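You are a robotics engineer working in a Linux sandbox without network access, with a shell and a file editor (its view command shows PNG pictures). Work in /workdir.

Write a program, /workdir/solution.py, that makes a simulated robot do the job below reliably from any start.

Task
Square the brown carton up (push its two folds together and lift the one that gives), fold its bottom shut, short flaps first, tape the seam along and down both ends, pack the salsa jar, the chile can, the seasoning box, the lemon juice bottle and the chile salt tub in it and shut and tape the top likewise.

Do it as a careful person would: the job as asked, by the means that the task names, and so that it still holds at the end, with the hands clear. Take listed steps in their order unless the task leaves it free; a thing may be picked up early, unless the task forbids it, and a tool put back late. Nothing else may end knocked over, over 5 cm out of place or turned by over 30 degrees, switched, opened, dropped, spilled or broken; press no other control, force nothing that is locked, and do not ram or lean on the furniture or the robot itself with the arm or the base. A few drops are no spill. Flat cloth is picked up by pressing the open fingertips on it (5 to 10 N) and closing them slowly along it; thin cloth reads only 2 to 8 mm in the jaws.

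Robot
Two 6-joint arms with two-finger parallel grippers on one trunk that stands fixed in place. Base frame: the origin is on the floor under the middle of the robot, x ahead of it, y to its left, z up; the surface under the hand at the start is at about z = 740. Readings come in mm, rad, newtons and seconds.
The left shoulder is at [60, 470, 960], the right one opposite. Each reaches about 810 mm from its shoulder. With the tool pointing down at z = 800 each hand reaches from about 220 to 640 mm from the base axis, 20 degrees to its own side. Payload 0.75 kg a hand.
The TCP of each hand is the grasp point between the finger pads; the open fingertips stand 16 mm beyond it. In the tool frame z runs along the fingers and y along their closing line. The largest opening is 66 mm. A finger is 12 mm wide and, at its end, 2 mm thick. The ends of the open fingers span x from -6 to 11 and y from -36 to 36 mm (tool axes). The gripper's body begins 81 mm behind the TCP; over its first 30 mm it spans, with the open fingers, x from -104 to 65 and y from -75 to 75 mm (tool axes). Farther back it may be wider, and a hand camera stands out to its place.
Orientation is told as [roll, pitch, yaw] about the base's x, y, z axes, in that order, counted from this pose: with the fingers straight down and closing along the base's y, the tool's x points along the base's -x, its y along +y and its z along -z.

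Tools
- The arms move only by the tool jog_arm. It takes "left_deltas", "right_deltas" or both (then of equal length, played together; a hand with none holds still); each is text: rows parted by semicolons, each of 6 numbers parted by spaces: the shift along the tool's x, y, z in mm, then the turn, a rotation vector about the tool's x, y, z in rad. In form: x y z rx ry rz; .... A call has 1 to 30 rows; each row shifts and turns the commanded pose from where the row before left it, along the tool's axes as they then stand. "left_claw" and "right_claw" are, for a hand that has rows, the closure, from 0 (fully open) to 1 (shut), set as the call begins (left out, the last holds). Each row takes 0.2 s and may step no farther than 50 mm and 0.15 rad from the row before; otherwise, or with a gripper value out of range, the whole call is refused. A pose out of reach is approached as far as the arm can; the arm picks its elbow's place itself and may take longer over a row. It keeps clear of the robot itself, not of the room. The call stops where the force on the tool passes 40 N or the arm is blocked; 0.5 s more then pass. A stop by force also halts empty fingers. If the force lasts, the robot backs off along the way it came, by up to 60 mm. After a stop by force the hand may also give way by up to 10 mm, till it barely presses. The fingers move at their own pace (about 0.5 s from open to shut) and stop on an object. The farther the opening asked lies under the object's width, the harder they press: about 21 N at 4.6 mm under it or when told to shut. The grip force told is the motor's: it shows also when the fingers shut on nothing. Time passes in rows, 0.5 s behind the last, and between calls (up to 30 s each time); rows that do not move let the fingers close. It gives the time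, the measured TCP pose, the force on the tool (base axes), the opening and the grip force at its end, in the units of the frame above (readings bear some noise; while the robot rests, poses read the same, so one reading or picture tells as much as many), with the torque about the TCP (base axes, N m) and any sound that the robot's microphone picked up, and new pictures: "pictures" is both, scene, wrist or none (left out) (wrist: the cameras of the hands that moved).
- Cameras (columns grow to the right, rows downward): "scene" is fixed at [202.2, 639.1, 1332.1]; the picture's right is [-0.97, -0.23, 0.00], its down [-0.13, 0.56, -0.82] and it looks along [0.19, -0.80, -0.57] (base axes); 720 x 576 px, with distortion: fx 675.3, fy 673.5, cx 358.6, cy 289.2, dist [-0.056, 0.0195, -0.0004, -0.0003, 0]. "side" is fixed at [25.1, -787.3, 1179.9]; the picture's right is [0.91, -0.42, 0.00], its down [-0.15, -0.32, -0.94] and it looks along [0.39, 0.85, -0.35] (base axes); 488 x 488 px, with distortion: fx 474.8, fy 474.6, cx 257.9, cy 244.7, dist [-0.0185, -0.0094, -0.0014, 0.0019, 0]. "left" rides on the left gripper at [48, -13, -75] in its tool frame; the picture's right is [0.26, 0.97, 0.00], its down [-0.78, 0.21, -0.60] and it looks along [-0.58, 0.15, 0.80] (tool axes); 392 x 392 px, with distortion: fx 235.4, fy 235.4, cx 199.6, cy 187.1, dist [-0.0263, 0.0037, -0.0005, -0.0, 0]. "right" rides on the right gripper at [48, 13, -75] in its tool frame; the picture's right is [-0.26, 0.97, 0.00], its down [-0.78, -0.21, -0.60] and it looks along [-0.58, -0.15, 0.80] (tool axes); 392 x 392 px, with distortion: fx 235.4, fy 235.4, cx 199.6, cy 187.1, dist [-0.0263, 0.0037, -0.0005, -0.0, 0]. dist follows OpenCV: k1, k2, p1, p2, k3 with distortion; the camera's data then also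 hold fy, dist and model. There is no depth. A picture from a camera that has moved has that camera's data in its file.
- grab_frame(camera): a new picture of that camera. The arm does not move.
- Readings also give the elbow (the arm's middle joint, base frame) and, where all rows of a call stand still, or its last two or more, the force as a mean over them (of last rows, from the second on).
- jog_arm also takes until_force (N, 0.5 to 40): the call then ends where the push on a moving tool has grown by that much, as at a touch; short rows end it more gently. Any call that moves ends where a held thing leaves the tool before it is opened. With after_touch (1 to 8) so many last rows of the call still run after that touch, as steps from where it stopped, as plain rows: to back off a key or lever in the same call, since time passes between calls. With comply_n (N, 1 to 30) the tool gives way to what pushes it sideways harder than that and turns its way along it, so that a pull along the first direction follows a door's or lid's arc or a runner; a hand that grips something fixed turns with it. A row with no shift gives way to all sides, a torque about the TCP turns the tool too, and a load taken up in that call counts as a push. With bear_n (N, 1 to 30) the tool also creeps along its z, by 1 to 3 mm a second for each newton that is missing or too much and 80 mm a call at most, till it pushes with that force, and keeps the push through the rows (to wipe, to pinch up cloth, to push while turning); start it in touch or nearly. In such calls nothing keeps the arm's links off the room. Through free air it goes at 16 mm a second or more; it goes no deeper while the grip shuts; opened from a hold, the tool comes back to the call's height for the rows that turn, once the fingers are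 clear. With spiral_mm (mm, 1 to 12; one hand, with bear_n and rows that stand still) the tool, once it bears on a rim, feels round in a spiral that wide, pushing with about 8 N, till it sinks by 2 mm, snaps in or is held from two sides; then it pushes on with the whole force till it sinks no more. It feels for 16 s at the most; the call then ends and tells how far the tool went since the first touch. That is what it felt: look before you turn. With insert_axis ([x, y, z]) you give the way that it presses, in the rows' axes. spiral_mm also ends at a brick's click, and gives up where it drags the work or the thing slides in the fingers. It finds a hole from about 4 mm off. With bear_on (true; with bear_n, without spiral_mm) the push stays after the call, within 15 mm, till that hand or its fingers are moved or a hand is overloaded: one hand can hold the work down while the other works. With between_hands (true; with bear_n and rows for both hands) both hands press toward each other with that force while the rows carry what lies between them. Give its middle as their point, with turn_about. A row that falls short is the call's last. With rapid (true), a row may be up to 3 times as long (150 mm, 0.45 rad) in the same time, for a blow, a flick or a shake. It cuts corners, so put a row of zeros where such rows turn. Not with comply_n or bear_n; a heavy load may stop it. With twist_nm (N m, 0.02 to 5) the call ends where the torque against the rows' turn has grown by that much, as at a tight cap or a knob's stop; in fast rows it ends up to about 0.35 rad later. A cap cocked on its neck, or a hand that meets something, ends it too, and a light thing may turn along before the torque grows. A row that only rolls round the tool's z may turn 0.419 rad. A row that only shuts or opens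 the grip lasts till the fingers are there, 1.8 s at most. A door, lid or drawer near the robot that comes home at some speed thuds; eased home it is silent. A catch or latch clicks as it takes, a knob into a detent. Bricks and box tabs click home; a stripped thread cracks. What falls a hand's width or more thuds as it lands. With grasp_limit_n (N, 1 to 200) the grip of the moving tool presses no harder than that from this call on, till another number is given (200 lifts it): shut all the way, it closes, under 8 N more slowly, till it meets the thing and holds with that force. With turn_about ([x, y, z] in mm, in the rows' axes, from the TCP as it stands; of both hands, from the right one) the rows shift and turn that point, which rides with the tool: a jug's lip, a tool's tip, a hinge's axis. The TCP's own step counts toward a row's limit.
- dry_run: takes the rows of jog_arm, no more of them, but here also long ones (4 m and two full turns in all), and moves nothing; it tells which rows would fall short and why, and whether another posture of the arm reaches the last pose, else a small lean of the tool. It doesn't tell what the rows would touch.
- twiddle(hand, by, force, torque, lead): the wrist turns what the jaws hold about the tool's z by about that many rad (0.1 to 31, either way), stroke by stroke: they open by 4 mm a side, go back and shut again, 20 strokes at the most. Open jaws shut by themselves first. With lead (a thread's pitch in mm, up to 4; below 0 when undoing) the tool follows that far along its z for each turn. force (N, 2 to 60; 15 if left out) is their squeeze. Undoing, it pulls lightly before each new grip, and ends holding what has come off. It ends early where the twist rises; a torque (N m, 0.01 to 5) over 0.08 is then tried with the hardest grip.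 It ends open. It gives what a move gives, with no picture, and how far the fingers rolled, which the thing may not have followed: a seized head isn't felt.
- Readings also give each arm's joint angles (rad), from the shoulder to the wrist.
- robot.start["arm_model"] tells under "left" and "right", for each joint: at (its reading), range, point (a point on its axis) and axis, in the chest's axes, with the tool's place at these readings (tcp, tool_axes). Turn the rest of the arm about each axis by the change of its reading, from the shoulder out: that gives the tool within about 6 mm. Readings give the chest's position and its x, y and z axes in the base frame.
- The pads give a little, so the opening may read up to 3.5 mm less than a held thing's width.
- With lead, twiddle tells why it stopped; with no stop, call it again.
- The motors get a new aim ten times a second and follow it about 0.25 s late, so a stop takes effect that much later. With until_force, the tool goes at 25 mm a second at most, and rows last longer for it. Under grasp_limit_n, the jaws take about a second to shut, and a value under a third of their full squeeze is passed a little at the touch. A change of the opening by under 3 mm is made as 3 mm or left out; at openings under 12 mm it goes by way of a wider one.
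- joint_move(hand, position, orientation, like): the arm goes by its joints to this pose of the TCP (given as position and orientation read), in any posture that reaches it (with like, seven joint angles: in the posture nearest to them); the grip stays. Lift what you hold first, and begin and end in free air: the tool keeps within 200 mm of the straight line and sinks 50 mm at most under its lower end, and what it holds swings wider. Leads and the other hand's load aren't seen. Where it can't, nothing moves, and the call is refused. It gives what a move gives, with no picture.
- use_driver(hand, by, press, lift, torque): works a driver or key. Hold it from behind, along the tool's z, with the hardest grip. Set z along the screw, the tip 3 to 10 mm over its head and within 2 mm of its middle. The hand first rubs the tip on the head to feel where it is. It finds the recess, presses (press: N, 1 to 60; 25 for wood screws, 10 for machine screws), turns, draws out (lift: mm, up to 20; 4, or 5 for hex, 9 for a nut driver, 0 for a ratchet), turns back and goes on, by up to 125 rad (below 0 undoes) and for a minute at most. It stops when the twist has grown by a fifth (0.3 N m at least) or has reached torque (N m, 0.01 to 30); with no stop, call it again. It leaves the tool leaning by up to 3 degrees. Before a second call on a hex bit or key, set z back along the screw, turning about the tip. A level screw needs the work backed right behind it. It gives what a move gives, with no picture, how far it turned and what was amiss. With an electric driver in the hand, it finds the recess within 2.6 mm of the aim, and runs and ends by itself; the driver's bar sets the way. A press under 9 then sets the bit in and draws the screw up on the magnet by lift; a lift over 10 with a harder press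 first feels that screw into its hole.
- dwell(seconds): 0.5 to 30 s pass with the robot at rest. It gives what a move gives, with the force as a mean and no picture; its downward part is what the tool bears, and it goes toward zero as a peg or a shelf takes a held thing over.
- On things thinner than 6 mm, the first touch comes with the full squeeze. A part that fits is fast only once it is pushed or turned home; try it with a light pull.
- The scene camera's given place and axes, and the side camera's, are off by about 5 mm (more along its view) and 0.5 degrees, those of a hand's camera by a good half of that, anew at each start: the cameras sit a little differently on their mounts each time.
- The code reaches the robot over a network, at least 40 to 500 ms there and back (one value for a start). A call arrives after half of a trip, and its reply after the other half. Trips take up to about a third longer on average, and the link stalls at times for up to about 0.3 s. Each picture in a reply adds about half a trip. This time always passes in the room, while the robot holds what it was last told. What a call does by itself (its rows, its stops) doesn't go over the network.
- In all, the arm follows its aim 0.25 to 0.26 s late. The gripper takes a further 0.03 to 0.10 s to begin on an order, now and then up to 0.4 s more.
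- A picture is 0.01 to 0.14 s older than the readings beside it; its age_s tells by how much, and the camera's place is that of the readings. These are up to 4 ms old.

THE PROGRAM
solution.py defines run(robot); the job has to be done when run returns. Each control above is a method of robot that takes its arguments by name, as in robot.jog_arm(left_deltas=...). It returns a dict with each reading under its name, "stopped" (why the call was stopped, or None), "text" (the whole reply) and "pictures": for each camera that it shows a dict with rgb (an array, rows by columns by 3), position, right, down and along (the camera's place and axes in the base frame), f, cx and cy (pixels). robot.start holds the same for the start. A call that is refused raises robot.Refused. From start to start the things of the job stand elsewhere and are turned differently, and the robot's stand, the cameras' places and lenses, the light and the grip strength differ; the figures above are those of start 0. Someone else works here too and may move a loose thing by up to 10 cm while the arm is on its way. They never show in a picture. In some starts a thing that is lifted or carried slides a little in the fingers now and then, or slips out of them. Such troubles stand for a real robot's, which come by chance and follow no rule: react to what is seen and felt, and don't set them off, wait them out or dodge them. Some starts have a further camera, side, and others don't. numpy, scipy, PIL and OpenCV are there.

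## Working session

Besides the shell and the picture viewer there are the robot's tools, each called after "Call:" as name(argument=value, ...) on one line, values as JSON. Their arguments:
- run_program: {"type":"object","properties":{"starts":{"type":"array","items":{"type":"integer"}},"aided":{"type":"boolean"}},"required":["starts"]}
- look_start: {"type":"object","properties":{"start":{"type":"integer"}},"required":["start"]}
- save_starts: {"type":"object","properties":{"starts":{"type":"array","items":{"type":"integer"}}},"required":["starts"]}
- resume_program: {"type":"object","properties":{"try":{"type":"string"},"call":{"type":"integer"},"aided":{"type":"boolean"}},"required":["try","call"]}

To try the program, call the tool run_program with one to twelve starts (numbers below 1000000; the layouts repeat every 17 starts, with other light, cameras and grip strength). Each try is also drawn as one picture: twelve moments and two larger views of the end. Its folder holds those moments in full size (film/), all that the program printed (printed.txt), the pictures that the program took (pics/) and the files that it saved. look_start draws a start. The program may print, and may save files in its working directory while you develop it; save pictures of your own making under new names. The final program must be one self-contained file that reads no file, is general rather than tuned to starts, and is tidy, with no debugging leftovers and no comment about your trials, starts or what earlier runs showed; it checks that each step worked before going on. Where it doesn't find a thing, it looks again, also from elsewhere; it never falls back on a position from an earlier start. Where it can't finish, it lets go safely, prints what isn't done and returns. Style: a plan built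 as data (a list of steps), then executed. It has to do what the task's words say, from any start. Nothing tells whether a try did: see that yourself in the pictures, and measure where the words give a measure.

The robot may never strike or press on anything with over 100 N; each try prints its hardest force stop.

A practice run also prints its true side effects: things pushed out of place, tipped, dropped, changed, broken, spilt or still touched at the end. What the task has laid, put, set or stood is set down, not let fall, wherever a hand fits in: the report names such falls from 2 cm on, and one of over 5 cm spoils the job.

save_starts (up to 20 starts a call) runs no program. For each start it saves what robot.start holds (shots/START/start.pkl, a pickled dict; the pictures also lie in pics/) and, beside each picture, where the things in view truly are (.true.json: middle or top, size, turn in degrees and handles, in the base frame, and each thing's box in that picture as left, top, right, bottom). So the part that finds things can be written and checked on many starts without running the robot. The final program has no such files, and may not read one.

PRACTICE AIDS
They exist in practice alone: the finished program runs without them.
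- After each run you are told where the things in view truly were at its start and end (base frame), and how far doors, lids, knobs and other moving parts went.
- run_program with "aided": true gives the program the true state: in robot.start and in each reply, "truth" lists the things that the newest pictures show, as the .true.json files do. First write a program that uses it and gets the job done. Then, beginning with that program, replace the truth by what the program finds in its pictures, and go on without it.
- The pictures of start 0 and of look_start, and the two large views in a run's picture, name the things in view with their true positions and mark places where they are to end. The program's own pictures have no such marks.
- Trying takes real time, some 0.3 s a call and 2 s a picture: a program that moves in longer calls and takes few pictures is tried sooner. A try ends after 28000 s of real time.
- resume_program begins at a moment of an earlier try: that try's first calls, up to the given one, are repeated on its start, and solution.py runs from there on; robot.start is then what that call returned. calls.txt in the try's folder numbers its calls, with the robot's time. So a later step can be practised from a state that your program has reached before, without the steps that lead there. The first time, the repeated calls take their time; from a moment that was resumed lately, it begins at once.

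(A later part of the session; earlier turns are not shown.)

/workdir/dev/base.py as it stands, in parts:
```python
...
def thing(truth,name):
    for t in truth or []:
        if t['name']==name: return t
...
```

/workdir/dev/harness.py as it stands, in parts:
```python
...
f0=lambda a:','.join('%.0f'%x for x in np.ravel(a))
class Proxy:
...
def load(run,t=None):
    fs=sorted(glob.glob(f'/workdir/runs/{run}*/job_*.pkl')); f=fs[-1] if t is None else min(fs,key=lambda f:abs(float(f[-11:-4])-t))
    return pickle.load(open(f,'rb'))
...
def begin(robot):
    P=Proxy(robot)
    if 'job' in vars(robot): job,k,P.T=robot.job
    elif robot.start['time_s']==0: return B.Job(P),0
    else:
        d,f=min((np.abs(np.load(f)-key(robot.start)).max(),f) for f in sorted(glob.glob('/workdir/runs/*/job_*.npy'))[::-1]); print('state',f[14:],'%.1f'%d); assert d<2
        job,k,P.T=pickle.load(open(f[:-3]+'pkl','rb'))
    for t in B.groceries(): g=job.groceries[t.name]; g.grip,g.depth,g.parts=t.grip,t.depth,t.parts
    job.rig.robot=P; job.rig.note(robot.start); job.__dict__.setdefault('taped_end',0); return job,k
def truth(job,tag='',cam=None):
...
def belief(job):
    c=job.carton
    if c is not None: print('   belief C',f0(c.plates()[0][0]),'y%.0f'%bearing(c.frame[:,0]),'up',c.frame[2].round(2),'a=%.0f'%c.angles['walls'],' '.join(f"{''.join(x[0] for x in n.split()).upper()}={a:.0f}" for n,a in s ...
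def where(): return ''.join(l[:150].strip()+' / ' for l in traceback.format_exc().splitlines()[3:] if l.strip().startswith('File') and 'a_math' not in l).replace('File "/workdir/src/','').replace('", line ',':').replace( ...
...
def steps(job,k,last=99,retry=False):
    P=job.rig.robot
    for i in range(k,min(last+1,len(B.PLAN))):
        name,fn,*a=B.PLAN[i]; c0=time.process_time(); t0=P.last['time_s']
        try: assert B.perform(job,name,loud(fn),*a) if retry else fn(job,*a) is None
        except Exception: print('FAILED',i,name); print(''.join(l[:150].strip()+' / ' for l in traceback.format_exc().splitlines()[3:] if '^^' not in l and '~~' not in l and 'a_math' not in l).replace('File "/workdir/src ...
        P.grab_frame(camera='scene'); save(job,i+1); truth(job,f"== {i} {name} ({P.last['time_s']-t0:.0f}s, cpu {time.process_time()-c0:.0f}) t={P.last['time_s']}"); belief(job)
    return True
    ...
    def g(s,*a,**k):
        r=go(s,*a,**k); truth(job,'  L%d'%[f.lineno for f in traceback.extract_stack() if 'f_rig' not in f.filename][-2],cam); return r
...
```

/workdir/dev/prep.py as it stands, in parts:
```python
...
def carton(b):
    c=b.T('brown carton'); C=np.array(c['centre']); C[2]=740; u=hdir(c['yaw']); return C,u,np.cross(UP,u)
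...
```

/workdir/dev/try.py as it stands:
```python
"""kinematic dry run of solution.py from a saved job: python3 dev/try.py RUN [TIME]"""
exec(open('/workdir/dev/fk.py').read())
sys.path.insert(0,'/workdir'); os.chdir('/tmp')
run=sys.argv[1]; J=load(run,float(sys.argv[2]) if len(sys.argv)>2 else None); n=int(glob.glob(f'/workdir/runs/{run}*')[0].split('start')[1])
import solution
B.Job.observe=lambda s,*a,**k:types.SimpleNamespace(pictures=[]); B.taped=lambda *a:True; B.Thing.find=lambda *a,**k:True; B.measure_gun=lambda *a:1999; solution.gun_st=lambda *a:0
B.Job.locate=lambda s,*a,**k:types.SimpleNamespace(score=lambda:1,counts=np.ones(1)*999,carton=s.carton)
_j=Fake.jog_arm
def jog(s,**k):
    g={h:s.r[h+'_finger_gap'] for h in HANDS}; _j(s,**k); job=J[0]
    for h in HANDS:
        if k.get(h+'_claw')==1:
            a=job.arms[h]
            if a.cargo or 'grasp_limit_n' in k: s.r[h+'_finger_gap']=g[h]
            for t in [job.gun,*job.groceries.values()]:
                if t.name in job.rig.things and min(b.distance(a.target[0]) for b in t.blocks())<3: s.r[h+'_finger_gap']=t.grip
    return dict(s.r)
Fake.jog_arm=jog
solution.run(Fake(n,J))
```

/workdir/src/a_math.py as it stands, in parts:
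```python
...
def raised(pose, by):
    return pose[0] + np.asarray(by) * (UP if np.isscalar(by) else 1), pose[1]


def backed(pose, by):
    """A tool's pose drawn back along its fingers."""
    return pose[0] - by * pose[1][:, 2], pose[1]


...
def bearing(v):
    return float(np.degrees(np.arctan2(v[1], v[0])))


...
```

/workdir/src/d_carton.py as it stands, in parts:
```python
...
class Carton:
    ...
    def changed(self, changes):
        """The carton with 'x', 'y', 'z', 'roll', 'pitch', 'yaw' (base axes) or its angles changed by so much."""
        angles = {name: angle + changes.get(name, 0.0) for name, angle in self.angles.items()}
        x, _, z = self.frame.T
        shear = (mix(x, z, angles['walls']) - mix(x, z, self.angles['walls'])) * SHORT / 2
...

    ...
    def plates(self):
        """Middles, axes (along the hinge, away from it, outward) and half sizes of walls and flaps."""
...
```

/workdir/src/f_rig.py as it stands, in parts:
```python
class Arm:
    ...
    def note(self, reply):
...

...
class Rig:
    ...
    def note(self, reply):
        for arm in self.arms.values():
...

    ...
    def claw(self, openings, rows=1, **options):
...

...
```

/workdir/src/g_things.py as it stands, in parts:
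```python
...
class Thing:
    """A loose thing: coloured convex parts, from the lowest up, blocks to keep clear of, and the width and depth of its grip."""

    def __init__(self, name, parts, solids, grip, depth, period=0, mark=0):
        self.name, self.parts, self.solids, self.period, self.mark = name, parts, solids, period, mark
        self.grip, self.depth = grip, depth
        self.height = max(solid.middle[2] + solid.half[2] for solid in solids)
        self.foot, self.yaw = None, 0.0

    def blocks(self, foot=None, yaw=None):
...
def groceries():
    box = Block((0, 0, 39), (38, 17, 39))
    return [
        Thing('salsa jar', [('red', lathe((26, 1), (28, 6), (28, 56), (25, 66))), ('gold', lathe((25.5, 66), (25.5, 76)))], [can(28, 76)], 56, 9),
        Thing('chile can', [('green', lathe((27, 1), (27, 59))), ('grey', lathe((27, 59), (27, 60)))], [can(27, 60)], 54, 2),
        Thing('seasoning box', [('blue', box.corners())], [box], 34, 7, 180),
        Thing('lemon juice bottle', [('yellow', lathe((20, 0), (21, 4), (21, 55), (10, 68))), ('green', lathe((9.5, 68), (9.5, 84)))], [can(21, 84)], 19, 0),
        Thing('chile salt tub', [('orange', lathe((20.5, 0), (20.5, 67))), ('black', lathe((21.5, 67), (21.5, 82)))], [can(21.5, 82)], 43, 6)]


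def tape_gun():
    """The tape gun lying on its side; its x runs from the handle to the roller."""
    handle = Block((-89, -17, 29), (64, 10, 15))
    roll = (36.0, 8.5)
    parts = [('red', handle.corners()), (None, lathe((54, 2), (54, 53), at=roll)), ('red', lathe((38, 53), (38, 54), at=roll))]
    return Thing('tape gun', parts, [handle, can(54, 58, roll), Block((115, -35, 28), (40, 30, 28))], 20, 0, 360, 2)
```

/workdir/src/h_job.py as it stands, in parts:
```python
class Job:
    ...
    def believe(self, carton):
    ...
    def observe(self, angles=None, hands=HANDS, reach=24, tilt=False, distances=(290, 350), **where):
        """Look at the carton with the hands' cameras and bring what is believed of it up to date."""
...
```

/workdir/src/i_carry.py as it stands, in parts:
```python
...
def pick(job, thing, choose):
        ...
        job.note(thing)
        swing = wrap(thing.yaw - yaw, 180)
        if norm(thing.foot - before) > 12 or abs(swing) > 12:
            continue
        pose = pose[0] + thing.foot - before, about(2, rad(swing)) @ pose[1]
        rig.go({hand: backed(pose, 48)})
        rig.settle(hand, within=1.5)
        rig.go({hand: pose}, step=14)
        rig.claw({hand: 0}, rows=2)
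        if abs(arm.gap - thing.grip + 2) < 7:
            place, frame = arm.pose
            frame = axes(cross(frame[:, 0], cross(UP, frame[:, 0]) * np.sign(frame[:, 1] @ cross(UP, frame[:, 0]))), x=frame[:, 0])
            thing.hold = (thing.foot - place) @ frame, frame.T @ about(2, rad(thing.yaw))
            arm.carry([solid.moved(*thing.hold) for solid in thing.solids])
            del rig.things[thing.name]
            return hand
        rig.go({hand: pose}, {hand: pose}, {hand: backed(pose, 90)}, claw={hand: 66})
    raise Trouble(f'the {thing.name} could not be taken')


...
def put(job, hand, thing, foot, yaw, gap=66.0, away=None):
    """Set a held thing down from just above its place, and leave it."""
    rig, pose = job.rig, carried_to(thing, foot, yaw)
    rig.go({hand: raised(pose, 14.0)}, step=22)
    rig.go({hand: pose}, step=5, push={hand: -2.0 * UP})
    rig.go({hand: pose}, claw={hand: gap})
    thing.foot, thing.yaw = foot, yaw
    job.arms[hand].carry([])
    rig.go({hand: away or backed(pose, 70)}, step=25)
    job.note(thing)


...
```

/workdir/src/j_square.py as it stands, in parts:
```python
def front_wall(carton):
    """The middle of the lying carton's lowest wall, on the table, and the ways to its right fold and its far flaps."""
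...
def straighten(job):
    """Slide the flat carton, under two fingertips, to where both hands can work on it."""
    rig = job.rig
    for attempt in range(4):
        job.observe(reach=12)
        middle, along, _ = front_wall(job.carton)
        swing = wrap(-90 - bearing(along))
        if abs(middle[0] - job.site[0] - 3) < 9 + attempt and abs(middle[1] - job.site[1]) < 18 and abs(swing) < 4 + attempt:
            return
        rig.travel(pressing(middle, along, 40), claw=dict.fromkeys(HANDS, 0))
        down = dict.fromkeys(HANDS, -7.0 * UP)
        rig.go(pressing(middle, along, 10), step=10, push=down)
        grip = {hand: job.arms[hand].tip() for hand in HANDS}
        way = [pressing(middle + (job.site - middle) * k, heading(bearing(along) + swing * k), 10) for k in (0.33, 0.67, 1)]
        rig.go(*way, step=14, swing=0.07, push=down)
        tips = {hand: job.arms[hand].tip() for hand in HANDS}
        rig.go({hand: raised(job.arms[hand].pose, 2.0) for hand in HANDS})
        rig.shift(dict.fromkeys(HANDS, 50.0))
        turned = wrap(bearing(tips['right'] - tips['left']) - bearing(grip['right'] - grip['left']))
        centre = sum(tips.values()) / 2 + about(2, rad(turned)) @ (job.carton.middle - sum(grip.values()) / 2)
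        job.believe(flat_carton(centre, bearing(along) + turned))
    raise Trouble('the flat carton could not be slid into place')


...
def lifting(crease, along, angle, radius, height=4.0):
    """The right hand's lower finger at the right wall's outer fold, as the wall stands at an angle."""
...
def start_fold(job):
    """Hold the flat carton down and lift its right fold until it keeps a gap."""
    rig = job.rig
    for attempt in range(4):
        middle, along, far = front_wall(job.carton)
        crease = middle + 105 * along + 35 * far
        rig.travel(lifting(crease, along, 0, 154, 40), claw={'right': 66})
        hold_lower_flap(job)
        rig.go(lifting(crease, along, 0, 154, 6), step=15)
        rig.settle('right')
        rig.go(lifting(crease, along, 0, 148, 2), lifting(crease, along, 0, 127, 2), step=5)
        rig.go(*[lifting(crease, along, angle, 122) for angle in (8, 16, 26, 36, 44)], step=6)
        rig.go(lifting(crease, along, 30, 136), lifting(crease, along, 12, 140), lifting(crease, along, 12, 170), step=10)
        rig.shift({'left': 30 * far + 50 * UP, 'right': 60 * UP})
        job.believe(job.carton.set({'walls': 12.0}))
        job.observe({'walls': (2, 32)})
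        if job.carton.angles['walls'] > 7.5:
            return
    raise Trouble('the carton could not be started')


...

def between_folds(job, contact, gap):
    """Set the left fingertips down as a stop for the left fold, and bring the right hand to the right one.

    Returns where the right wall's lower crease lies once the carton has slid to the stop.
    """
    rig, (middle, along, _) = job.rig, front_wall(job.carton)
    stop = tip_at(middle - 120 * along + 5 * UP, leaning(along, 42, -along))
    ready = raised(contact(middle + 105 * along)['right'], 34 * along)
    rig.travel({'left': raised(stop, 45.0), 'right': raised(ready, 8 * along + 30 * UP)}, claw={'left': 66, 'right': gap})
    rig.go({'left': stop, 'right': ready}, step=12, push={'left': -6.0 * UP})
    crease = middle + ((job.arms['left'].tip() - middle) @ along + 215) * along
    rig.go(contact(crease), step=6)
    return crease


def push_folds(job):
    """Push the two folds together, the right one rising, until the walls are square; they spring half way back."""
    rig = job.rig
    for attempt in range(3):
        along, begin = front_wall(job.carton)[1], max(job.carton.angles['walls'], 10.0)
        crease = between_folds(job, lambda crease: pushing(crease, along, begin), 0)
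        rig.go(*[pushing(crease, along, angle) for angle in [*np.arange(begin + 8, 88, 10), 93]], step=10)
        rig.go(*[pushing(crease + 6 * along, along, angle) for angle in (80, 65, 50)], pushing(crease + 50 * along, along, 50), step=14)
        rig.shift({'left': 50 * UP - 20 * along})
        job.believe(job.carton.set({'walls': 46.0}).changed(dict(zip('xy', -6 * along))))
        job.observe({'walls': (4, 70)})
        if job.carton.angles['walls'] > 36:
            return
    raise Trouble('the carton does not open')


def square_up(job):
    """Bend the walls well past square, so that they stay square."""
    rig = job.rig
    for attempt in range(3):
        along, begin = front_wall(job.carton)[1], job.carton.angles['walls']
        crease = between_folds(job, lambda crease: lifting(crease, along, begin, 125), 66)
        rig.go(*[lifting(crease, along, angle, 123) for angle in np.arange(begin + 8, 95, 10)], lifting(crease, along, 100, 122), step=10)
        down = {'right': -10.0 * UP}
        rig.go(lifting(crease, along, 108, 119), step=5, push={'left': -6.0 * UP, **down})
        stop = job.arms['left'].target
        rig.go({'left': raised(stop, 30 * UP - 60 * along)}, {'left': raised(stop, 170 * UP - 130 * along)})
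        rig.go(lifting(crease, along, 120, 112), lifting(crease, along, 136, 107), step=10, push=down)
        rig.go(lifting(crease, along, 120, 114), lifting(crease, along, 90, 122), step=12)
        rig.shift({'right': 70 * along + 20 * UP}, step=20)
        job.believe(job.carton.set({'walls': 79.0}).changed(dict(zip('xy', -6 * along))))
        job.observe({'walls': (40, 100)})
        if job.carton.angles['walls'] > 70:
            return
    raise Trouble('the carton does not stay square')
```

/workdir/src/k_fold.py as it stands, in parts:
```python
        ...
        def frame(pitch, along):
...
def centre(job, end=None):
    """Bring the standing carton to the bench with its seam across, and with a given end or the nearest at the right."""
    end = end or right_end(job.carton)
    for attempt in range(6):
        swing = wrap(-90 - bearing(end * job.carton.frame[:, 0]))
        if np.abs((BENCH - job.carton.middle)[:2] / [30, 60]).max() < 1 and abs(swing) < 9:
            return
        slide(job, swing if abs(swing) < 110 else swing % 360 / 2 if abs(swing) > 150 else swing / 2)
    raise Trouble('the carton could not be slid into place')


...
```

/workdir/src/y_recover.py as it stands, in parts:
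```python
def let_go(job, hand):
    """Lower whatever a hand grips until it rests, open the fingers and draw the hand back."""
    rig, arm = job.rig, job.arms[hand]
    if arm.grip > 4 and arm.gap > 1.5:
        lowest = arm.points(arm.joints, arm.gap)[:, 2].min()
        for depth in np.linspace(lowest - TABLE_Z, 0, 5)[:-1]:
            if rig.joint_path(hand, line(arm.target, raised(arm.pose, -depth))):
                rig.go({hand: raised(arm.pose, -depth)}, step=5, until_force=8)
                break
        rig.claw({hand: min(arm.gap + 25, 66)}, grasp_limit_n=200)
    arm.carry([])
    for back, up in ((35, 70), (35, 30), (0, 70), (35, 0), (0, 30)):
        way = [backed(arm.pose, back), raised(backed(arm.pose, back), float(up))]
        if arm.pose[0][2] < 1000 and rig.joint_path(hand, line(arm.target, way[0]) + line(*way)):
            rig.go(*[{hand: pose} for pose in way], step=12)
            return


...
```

```bash
cd /workdir && cat > dev/lg.py <<'E'
"""true tip places from a run's log: python3 dev/lg.py RUN_start T0 T1"""
exec(open('/workdir/dev/fk.py').read())
run=sys.argv[1]; job,k,T=load(run); L=pickle.load(open(glob.glob(f'/workdir/runs/{run}*/log.pkl')[0],'rb'))
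for n,kw,r in L:
    if 'time_s' in r and float(sys.argv[2])<=r['time_s']<=float(sys.argv[3]):
        o=f"{r['time_s']:.1f} {n[:4]}"
        if n=='grab_frame':
            c=[t for t in r.get('truth') or [] if t['name']==(sys.argv[4] if len(sys.argv)>4 else 'brown carton')]; o+=f" {kw['camera']} "+(f"{f0(c[0]['centre'])} y{c[0]['yaw']:.0f}" if c else '')
        for h in HANDS:
            if h+'_deltas' in kw:
                a=job.arms[h]; a.note(r); o+=f" |{h[0]}{kw[h+'_deltas'].count(';')+1} "+(f"{f0(a.tip())}" if a.gap<20 else f"{f0(a.tip(-a.gap/2-1))} / {f0(a.tip(a.gap/2+1))}")+f" F{f0(a.force)} g{a.gap:.0f}"
        print(o)
E
timeout 100 python3 dev/lg.py 103_start0 155 173; timeout 100 python3 dev/lg.py 103_start1 90 131;  timeout 100 python3 dev/lg.py 103_start3 114 140
```

```text
155.4 jog_ |l6 331,162,991 / 286,202,957 F0,-1,-6 g66 |r6 308,-108,983 / 311,-47,1011 F-0,0,-5 g66
158.1 jog_ |r5 359,-155,784 / 356,-94,813 F2,-0,5 g66
161.2 jog_ |l12 416,92,779 F-15,10,3 g0
162.5 jog_ |l3 424,90,761 F-14,9,5 g0
164.2 jog_ |l4 427,88,753 F-13,10,21 g0
165.3 jog_ |l2 434,89,765 F-5,4,0 g0
166.9 jog_ |l4 434,89,747 F-10,9,14 g0
168.2 jog_ |l3 434,90,746 F-11,9,20 g0
169.4 jog_ |r3 358,-160,745 / 355,-99,774 F-2,-2,4 g66
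171.9 jog_ |r7 361,-148,743 / 361,-86,770 F2,1,2 g66
90.8 jog_ |l3 44,207,951 / -15,173,951 F-1,-2,-7 g66
93.4 jog_ |l9 300,52,954 / 302,-8,986 F-4,9,0 g66 |r9 343,-269,972 / 411,-273,974 F-8,-3,0 g66
97.1 jog_ |l14 424,18,777 F-11,9,2 g0 |r14 368,-135,778 F-4,-3,4 g0
98.5 jog_ |l4 422,16,747 F-7,8,12 g0 |r4 369,-133,754 F-10,-11,23 g0
102.2 jog_ |l15 303,165,748 F8,-5,-6 g0 |r15 330,-5,756 F-1,-12,18 g0
103.2 jog_ |l2 305,163,751 F2,-2,-7 g0 |r2 329,-6,757 F-5,-4,-2 g0
104.3 jog_ |l2 305,164,802 F-1,-1,-9 g0 |r2 329,-9,799 F-0,1,-8 g0
106.2 jog_ |l6 346,154,991 / 302,193,958 F1,-1,-7 g66 |r6 323,-112,980 / 325,-51,1008 F0,1,-6 g66
108.3 jog_ |l6 349,150,781 F-7,6,3 g0 |r6 331,-9,782 F2,1,5 g0
109.5 jog_ |l3 348,152,748 F-6,5,13 g0 |r3 330,-8,755 F-3,-7,21 g0
111.3 jog_ |l6 304,168,748 F8,-4,-4 g0 |r6 324,-2,756 F0,-9,13 g0
112.0 jog_ |l1 305,169,751 F6,-6,-9 g0 |r1 324,-3,757 F0,0,-5 g0
113.0 jog_ |l2 305,169,801 F-2,0,-7 g0 |r2 326,-3,804 F-1,0,-7 g0
114.8 jog_ |l6 343,158,989 / 298,197,956 F1,-2,-6 g66 |r6 319,-110,986 / 320,-49,1016 F0,1,-6 g66
116.9 jog_ |l6 339,157,781 F-6,5,5 g0 |r6 327,-4,780 F1,2,4 g0
118.3 jog_ |l4 338,159,748 F-2,4,12 g0 |r4 326,-1,756 F-9,-15,23 g0
119.5 jog_ |l3 304,167,748 F8,-5,-4 g0 |r3 319,4,757 F9,6,8 g0
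120.6 jog_ |l1 304,169,750 F2,-2,-7 g0 |r1 319,6,758 F-1,-1,-4 g0
121.6 jog_ |l2 305,168,800 F-0,-0,-8 g0 |r2 319,5,804 F1,1,-7 g0
123.4 jog_ |l6 338,161,989 / 293,200,956 F1,-2,-6 g66 |r6 313,-106,987 / 314,-45,1016 F0,0,-7 g66
125.5 jog_ |l6 322,168,779 F1,-0,4 g0 |r6 322,8,782 F1,0,3 g0
126.8 jog_ |l4 319,169,748 F-1,4,11 g0 |r4 322,8,756 F-10,-16,25 g0
128.0 jog_ |l3 306,167,749 F9,-5,-2 g0 |r3 316,6,757 F10,9,7 g0
129.0 jog_ |l1 305,168,749 F8,-5,-7 g0 |r1 318,9,760 F0,2,-3 g0
130.1 jog_ |l2 306,167,801 F0,-1,-8 g0 |r2 317,6,803 F0,0,-8 g0
114.7 jog_ |l6 334,202,989 / 289,242,956 F0,-0,-7 g66 |r6 305,-62,985 / 307,-0,1013 F0,1,-5 g66
116.8 jog_ |r5 356,-116,783 / 355,-55,813 F1,1,4 g66
119.8 jog_ |l12 422,130,779 F-13,8,3 g0
121.0 jog_ |l3 425,129,761 F-12,7,5 g0
122.4 jog_ |l4 428,128,755 F-15,11,23 g0
123.5 jog_ |l2 438,131,766 F-11,6,2 g0
124.9 jog_ |l4 438,132,748 F-2,3,12 g0
126.1 jog_ |l3 438,132,747 F9,-5,14 g0
127.3 jog_ |r3 355,-120,744 / 353,-59,773 F2,2,5 g66
128.1 jog_ |r1 353,-120,745 / 352,-58,773 F-2,-2,-5 g66
130.1 jog_ |r7 355,-102,740 / 356,-40,768 F-14,-20,10 g66
134.3 jog_ |r18 359,-63,821 / 359,-0,849 F-0,-5,-6 g66
137.3 jog_ |r12 357,-130,779 / 356,-68,807 F10,9,-5 g66
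138.4 jog_ |l2 471,138,797 F-18,10,3 g0 |r2 354,-133,838 / 353,-71,867 F-1,-0,-7 g66
140.0 jog_ |l5 374,194,997 / 411,232,955 F11,-6,-1 g66 |r5 311,-115,965 / 312,-61,1007 F0,1,-6 g66
```

View /workdir/runs/103_start0/film.png

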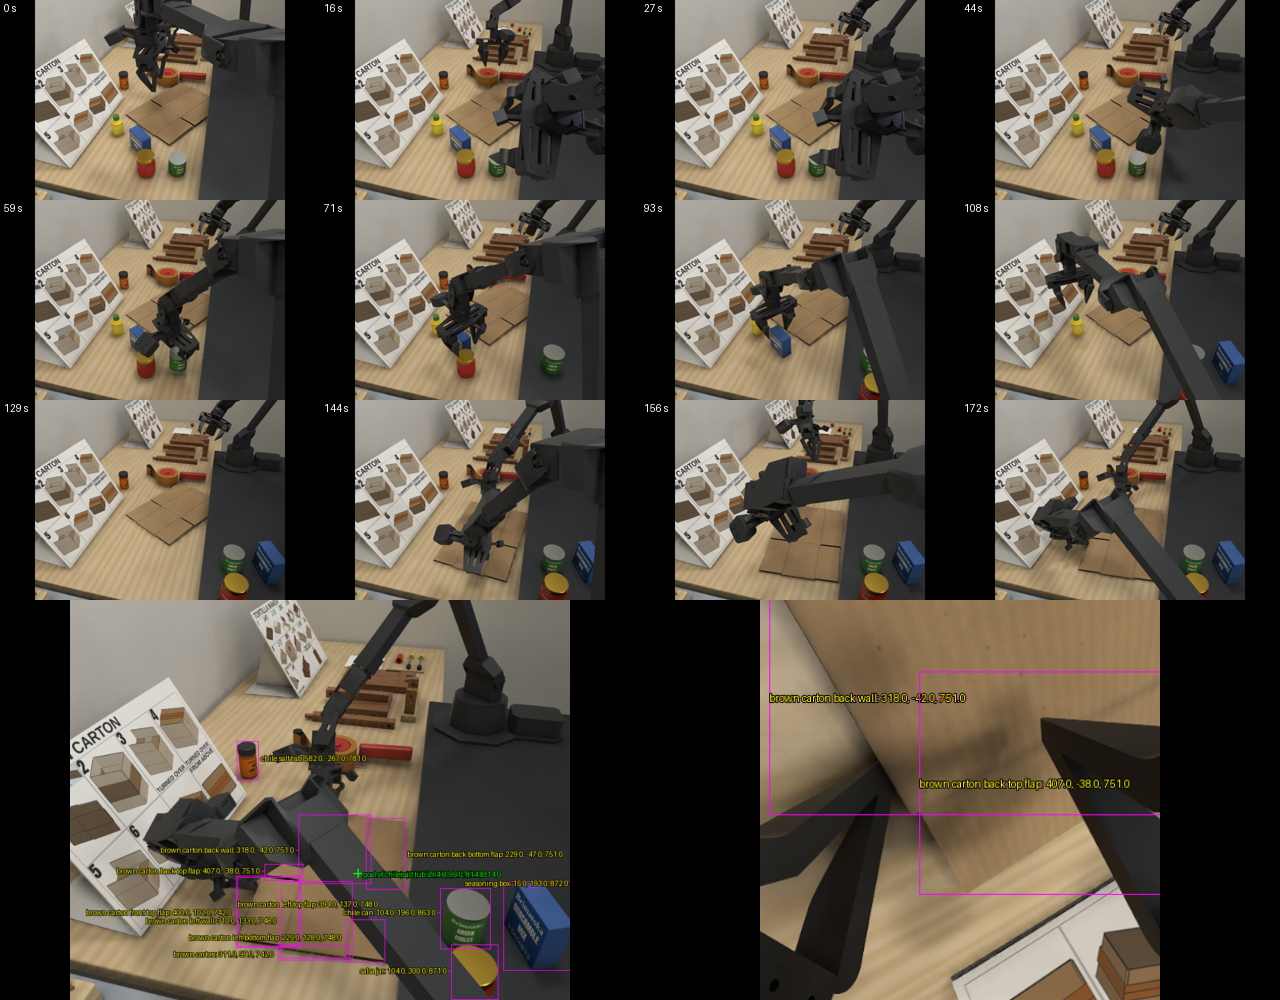

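```bash
cd /workdir && cat > dev/ed.py <<'E'
def sub(p,*pairs):
    p='/workdir/'+p; s=open(p).read()
    for a,b in pairs:
        assert s.count(a)==1,(p,a,s.count(a)); s=s.replace(a,b)
    open(p,'w').write(s)
E
python3 - <<'E'
exec(open('/workdir/dev/ed.py').read())
sub('src/j_square.py',("""    for attempt in range(4):
        job.observe(reach=12)""","""    for attempt in range(6):
        job.observe(reach=12)"""),
("""        rig.go(*way, step=14, swing=0.07, push=down)""","""        rig.go(*[{hand: raised(pose, grip[hand][2] - TABLE_Z - 14) for hand, pose in station.items()} for station in way],
               step=14, swing=0.07, push=down)"""),
("""lifting(crease, along, 0, 127, 2), step=5)
        rig.go(*[lifting(crease, along, angle, 122) for angle in (8, 16, 26, 36, 44)], step=6)""","""lifting(crease, along, 0, 133, 2), step=5)
        fold = (job.arms['right'].tip(-34) - crease) @ along
        rig.go(*[lifting(crease, along, angle, fold - 9 - angle / 4) for angle in (2, 8, 16, 26, 36, 44)], step=6)"""),
('''def between_folds(job, contact, gap):
    """Set the left fingertips down as a stop for the left fold, and bring the right hand to the right one.
''','''def between_folds(job, contact, gap, back=0.0):
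    """Set the left fingertips down as a stop for the left fold, so far to the right, and bring the right hand to the right fold.
'''),
("""['right'], 34 * along)""","""['right'], (34 + back) * along)"""),
("""    rig.go({'left': stop, 'right': ready}, step=12, push={'left': -6.0 * UP})
""","""    if back:
        rig.go({'left': stop}, step=12)
        rig.go({'left': raised(stop, (back + 12) * along)}, step=8)
    rig.go({'left': raised(stop, (back + 12 * bool(back)) * along), 'right': ready}, step=12, push={'left': -6.0 * UP})
"""),
("""        crease = between_folds(job, lambda crease: lifting(crease, along, begin, 125), 66)""",
"""        crease = between_folds(job, lambda crease: lifting(crease, along, begin, 125), 66, max(front_wall(job.carton)[0][1] - 120, 0))"""),
("""        job.believe(job.carton.set({'walls': 79.0}).changed(dict(zip('xy', -6 * along))))""","""        job.believe(opened(job.carton, crease, 79.0))"""),
("""        job.believe(job.carton.set({'walls': 46.0}).changed(dict(zip('xy', -6 * along))))""","""        job.believe(opened(job.carton, crease, 46.0))"""),
('''def push_folds(job):''','''def opened(carton, crease, angle):
    """The lying carton with its right wall's lower crease at a place and its walls at an angle."""
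    middle, along, _ = front_wall(carton)
    return carton.set({'walls': angle}).changed(dict(zip('xy', crease - middle - 105 * along)))


def push_folds(job):'''))
sub('src/g_things.py',("and the width and depth of its grip.","and the width, depth and force of its grip."),
("solids, grip, depth, period=0, mark=0):","solids, grip, period=0, mark=0):"),("self.grip, self.depth = grip, depth","self.grip, self.depth, self.squeeze = grip"),
("76)], 56, 9)","76)], (56, 9, 18))"),("60)], 54, 2)","60)], (54, 2, 18))"),("[box], 34, 7, 180)","[box], (34, 7, 10), 180)"),("84)], 19, 0)","84)], (19, 0, 14))"),("82)], 43, 6)]","82)], (43, 6, 11))]"),("28))], 20, 0, 360, 2)","28))], (20, 0, 200), 360, 2)"))
sub('src/i_carry.py',("        rig.claw({hand: 0}, rows=2)\n","        rig.claw({hand: 0}, rows=3, grasp_limit_n=thing.squeeze)\n"),
("    rig.go({hand: away or backed(pose, 70)}, step=25)","    rig.go({hand: away or backed(pose, 70)}, step=25, grasp_limit_n=200)"),
("claw={hand: 66})\n    under","claw={hand: 66}, grasp_limit_n=200)\n    under"))
sub('src/y_recover.py',("        rig.claw({hand: min(arm.gap + 25, 66)}, grasp_limit_n=200)","        rig.claw({hand: min(arm.gap + 25, 66)})"),("for pose in way], step=12)","for pose in way], step=12, grasp_limit_n=200)"))
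sub('dev/harness.py',("g.grip,g.depth,g.parts=t.grip,t.depth,t.parts","g.grip,g.depth,g.parts,g.squeeze=t.grip,t.depth,t.parts,t.squeeze; job.gun.squeeze=200"),
("""print(''.join(l[:150].strip()+' / ' for l in traceback.format_exc().splitlines()[3:] if '^^' not in l and '~~' not in l and 'a_math' not in l).replace('File "/workdir/src/',''));""","""print(where(),traceback.format_exc().splitlines()[-1][:130]);"""),
("""truth(job,f"== {i} {name} ({P.last['time_s']-t0:.0f}s, cpu {time.process_time()-c0:.0f}) t={P.last['time_s']}"); belief(job)""","""truth(job,f"== {i} ({P.last['time_s']-t0:.0f}s) {P.last['time_s']}"); i in(1,2) or 15<i<21 or belief(job)"""),
("""print('   belief C',f0(c.plates()[0][0]),'y%.0f'%bearing(c.frame[:,0]),'up',c.frame[2].round(2),'a=%.0f'""","""print('   b',f0(c.plates()[0][0]),'y%.0f'%bearing(c.frame[:,0]),'a=%.0f'"""),
("if n!='walls' and abs(a)>2.5))","if n!='walls' and abs(a)>2.5 and not('bottom' in n and c.frame[2,1]>.5)))"))
sub('dev/try.py',("if a.cargo or 'grasp_limit_n' in k:","if a.cargo or k.get('grasp_limit_n') in(13,15,200):"))
E
sed -i "s/J\[0\]\.arms/J[0].arms/" dev/try.py; timeout 300 python3 dev/try.py 103_start2 154.2 2>&1 | cut -c1-160 | grep -v "^   b" | head -12; grep -n " 154.2 \| 155.4 " runs/103_start[02]/calls.txt
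```

```text
== 6 (23s) 22.700000000000003 t=23 
FAILED 7 stand the carton bottom up
k_fold:54, in stand_up /  built.Trouble: the carton could not be stood up
 t=48 
runs/103_start0/calls.txt:104:104 155.4 s jog_arm
runs/103_start2/calls.txt:100:100 154.2 s jog_arm
```

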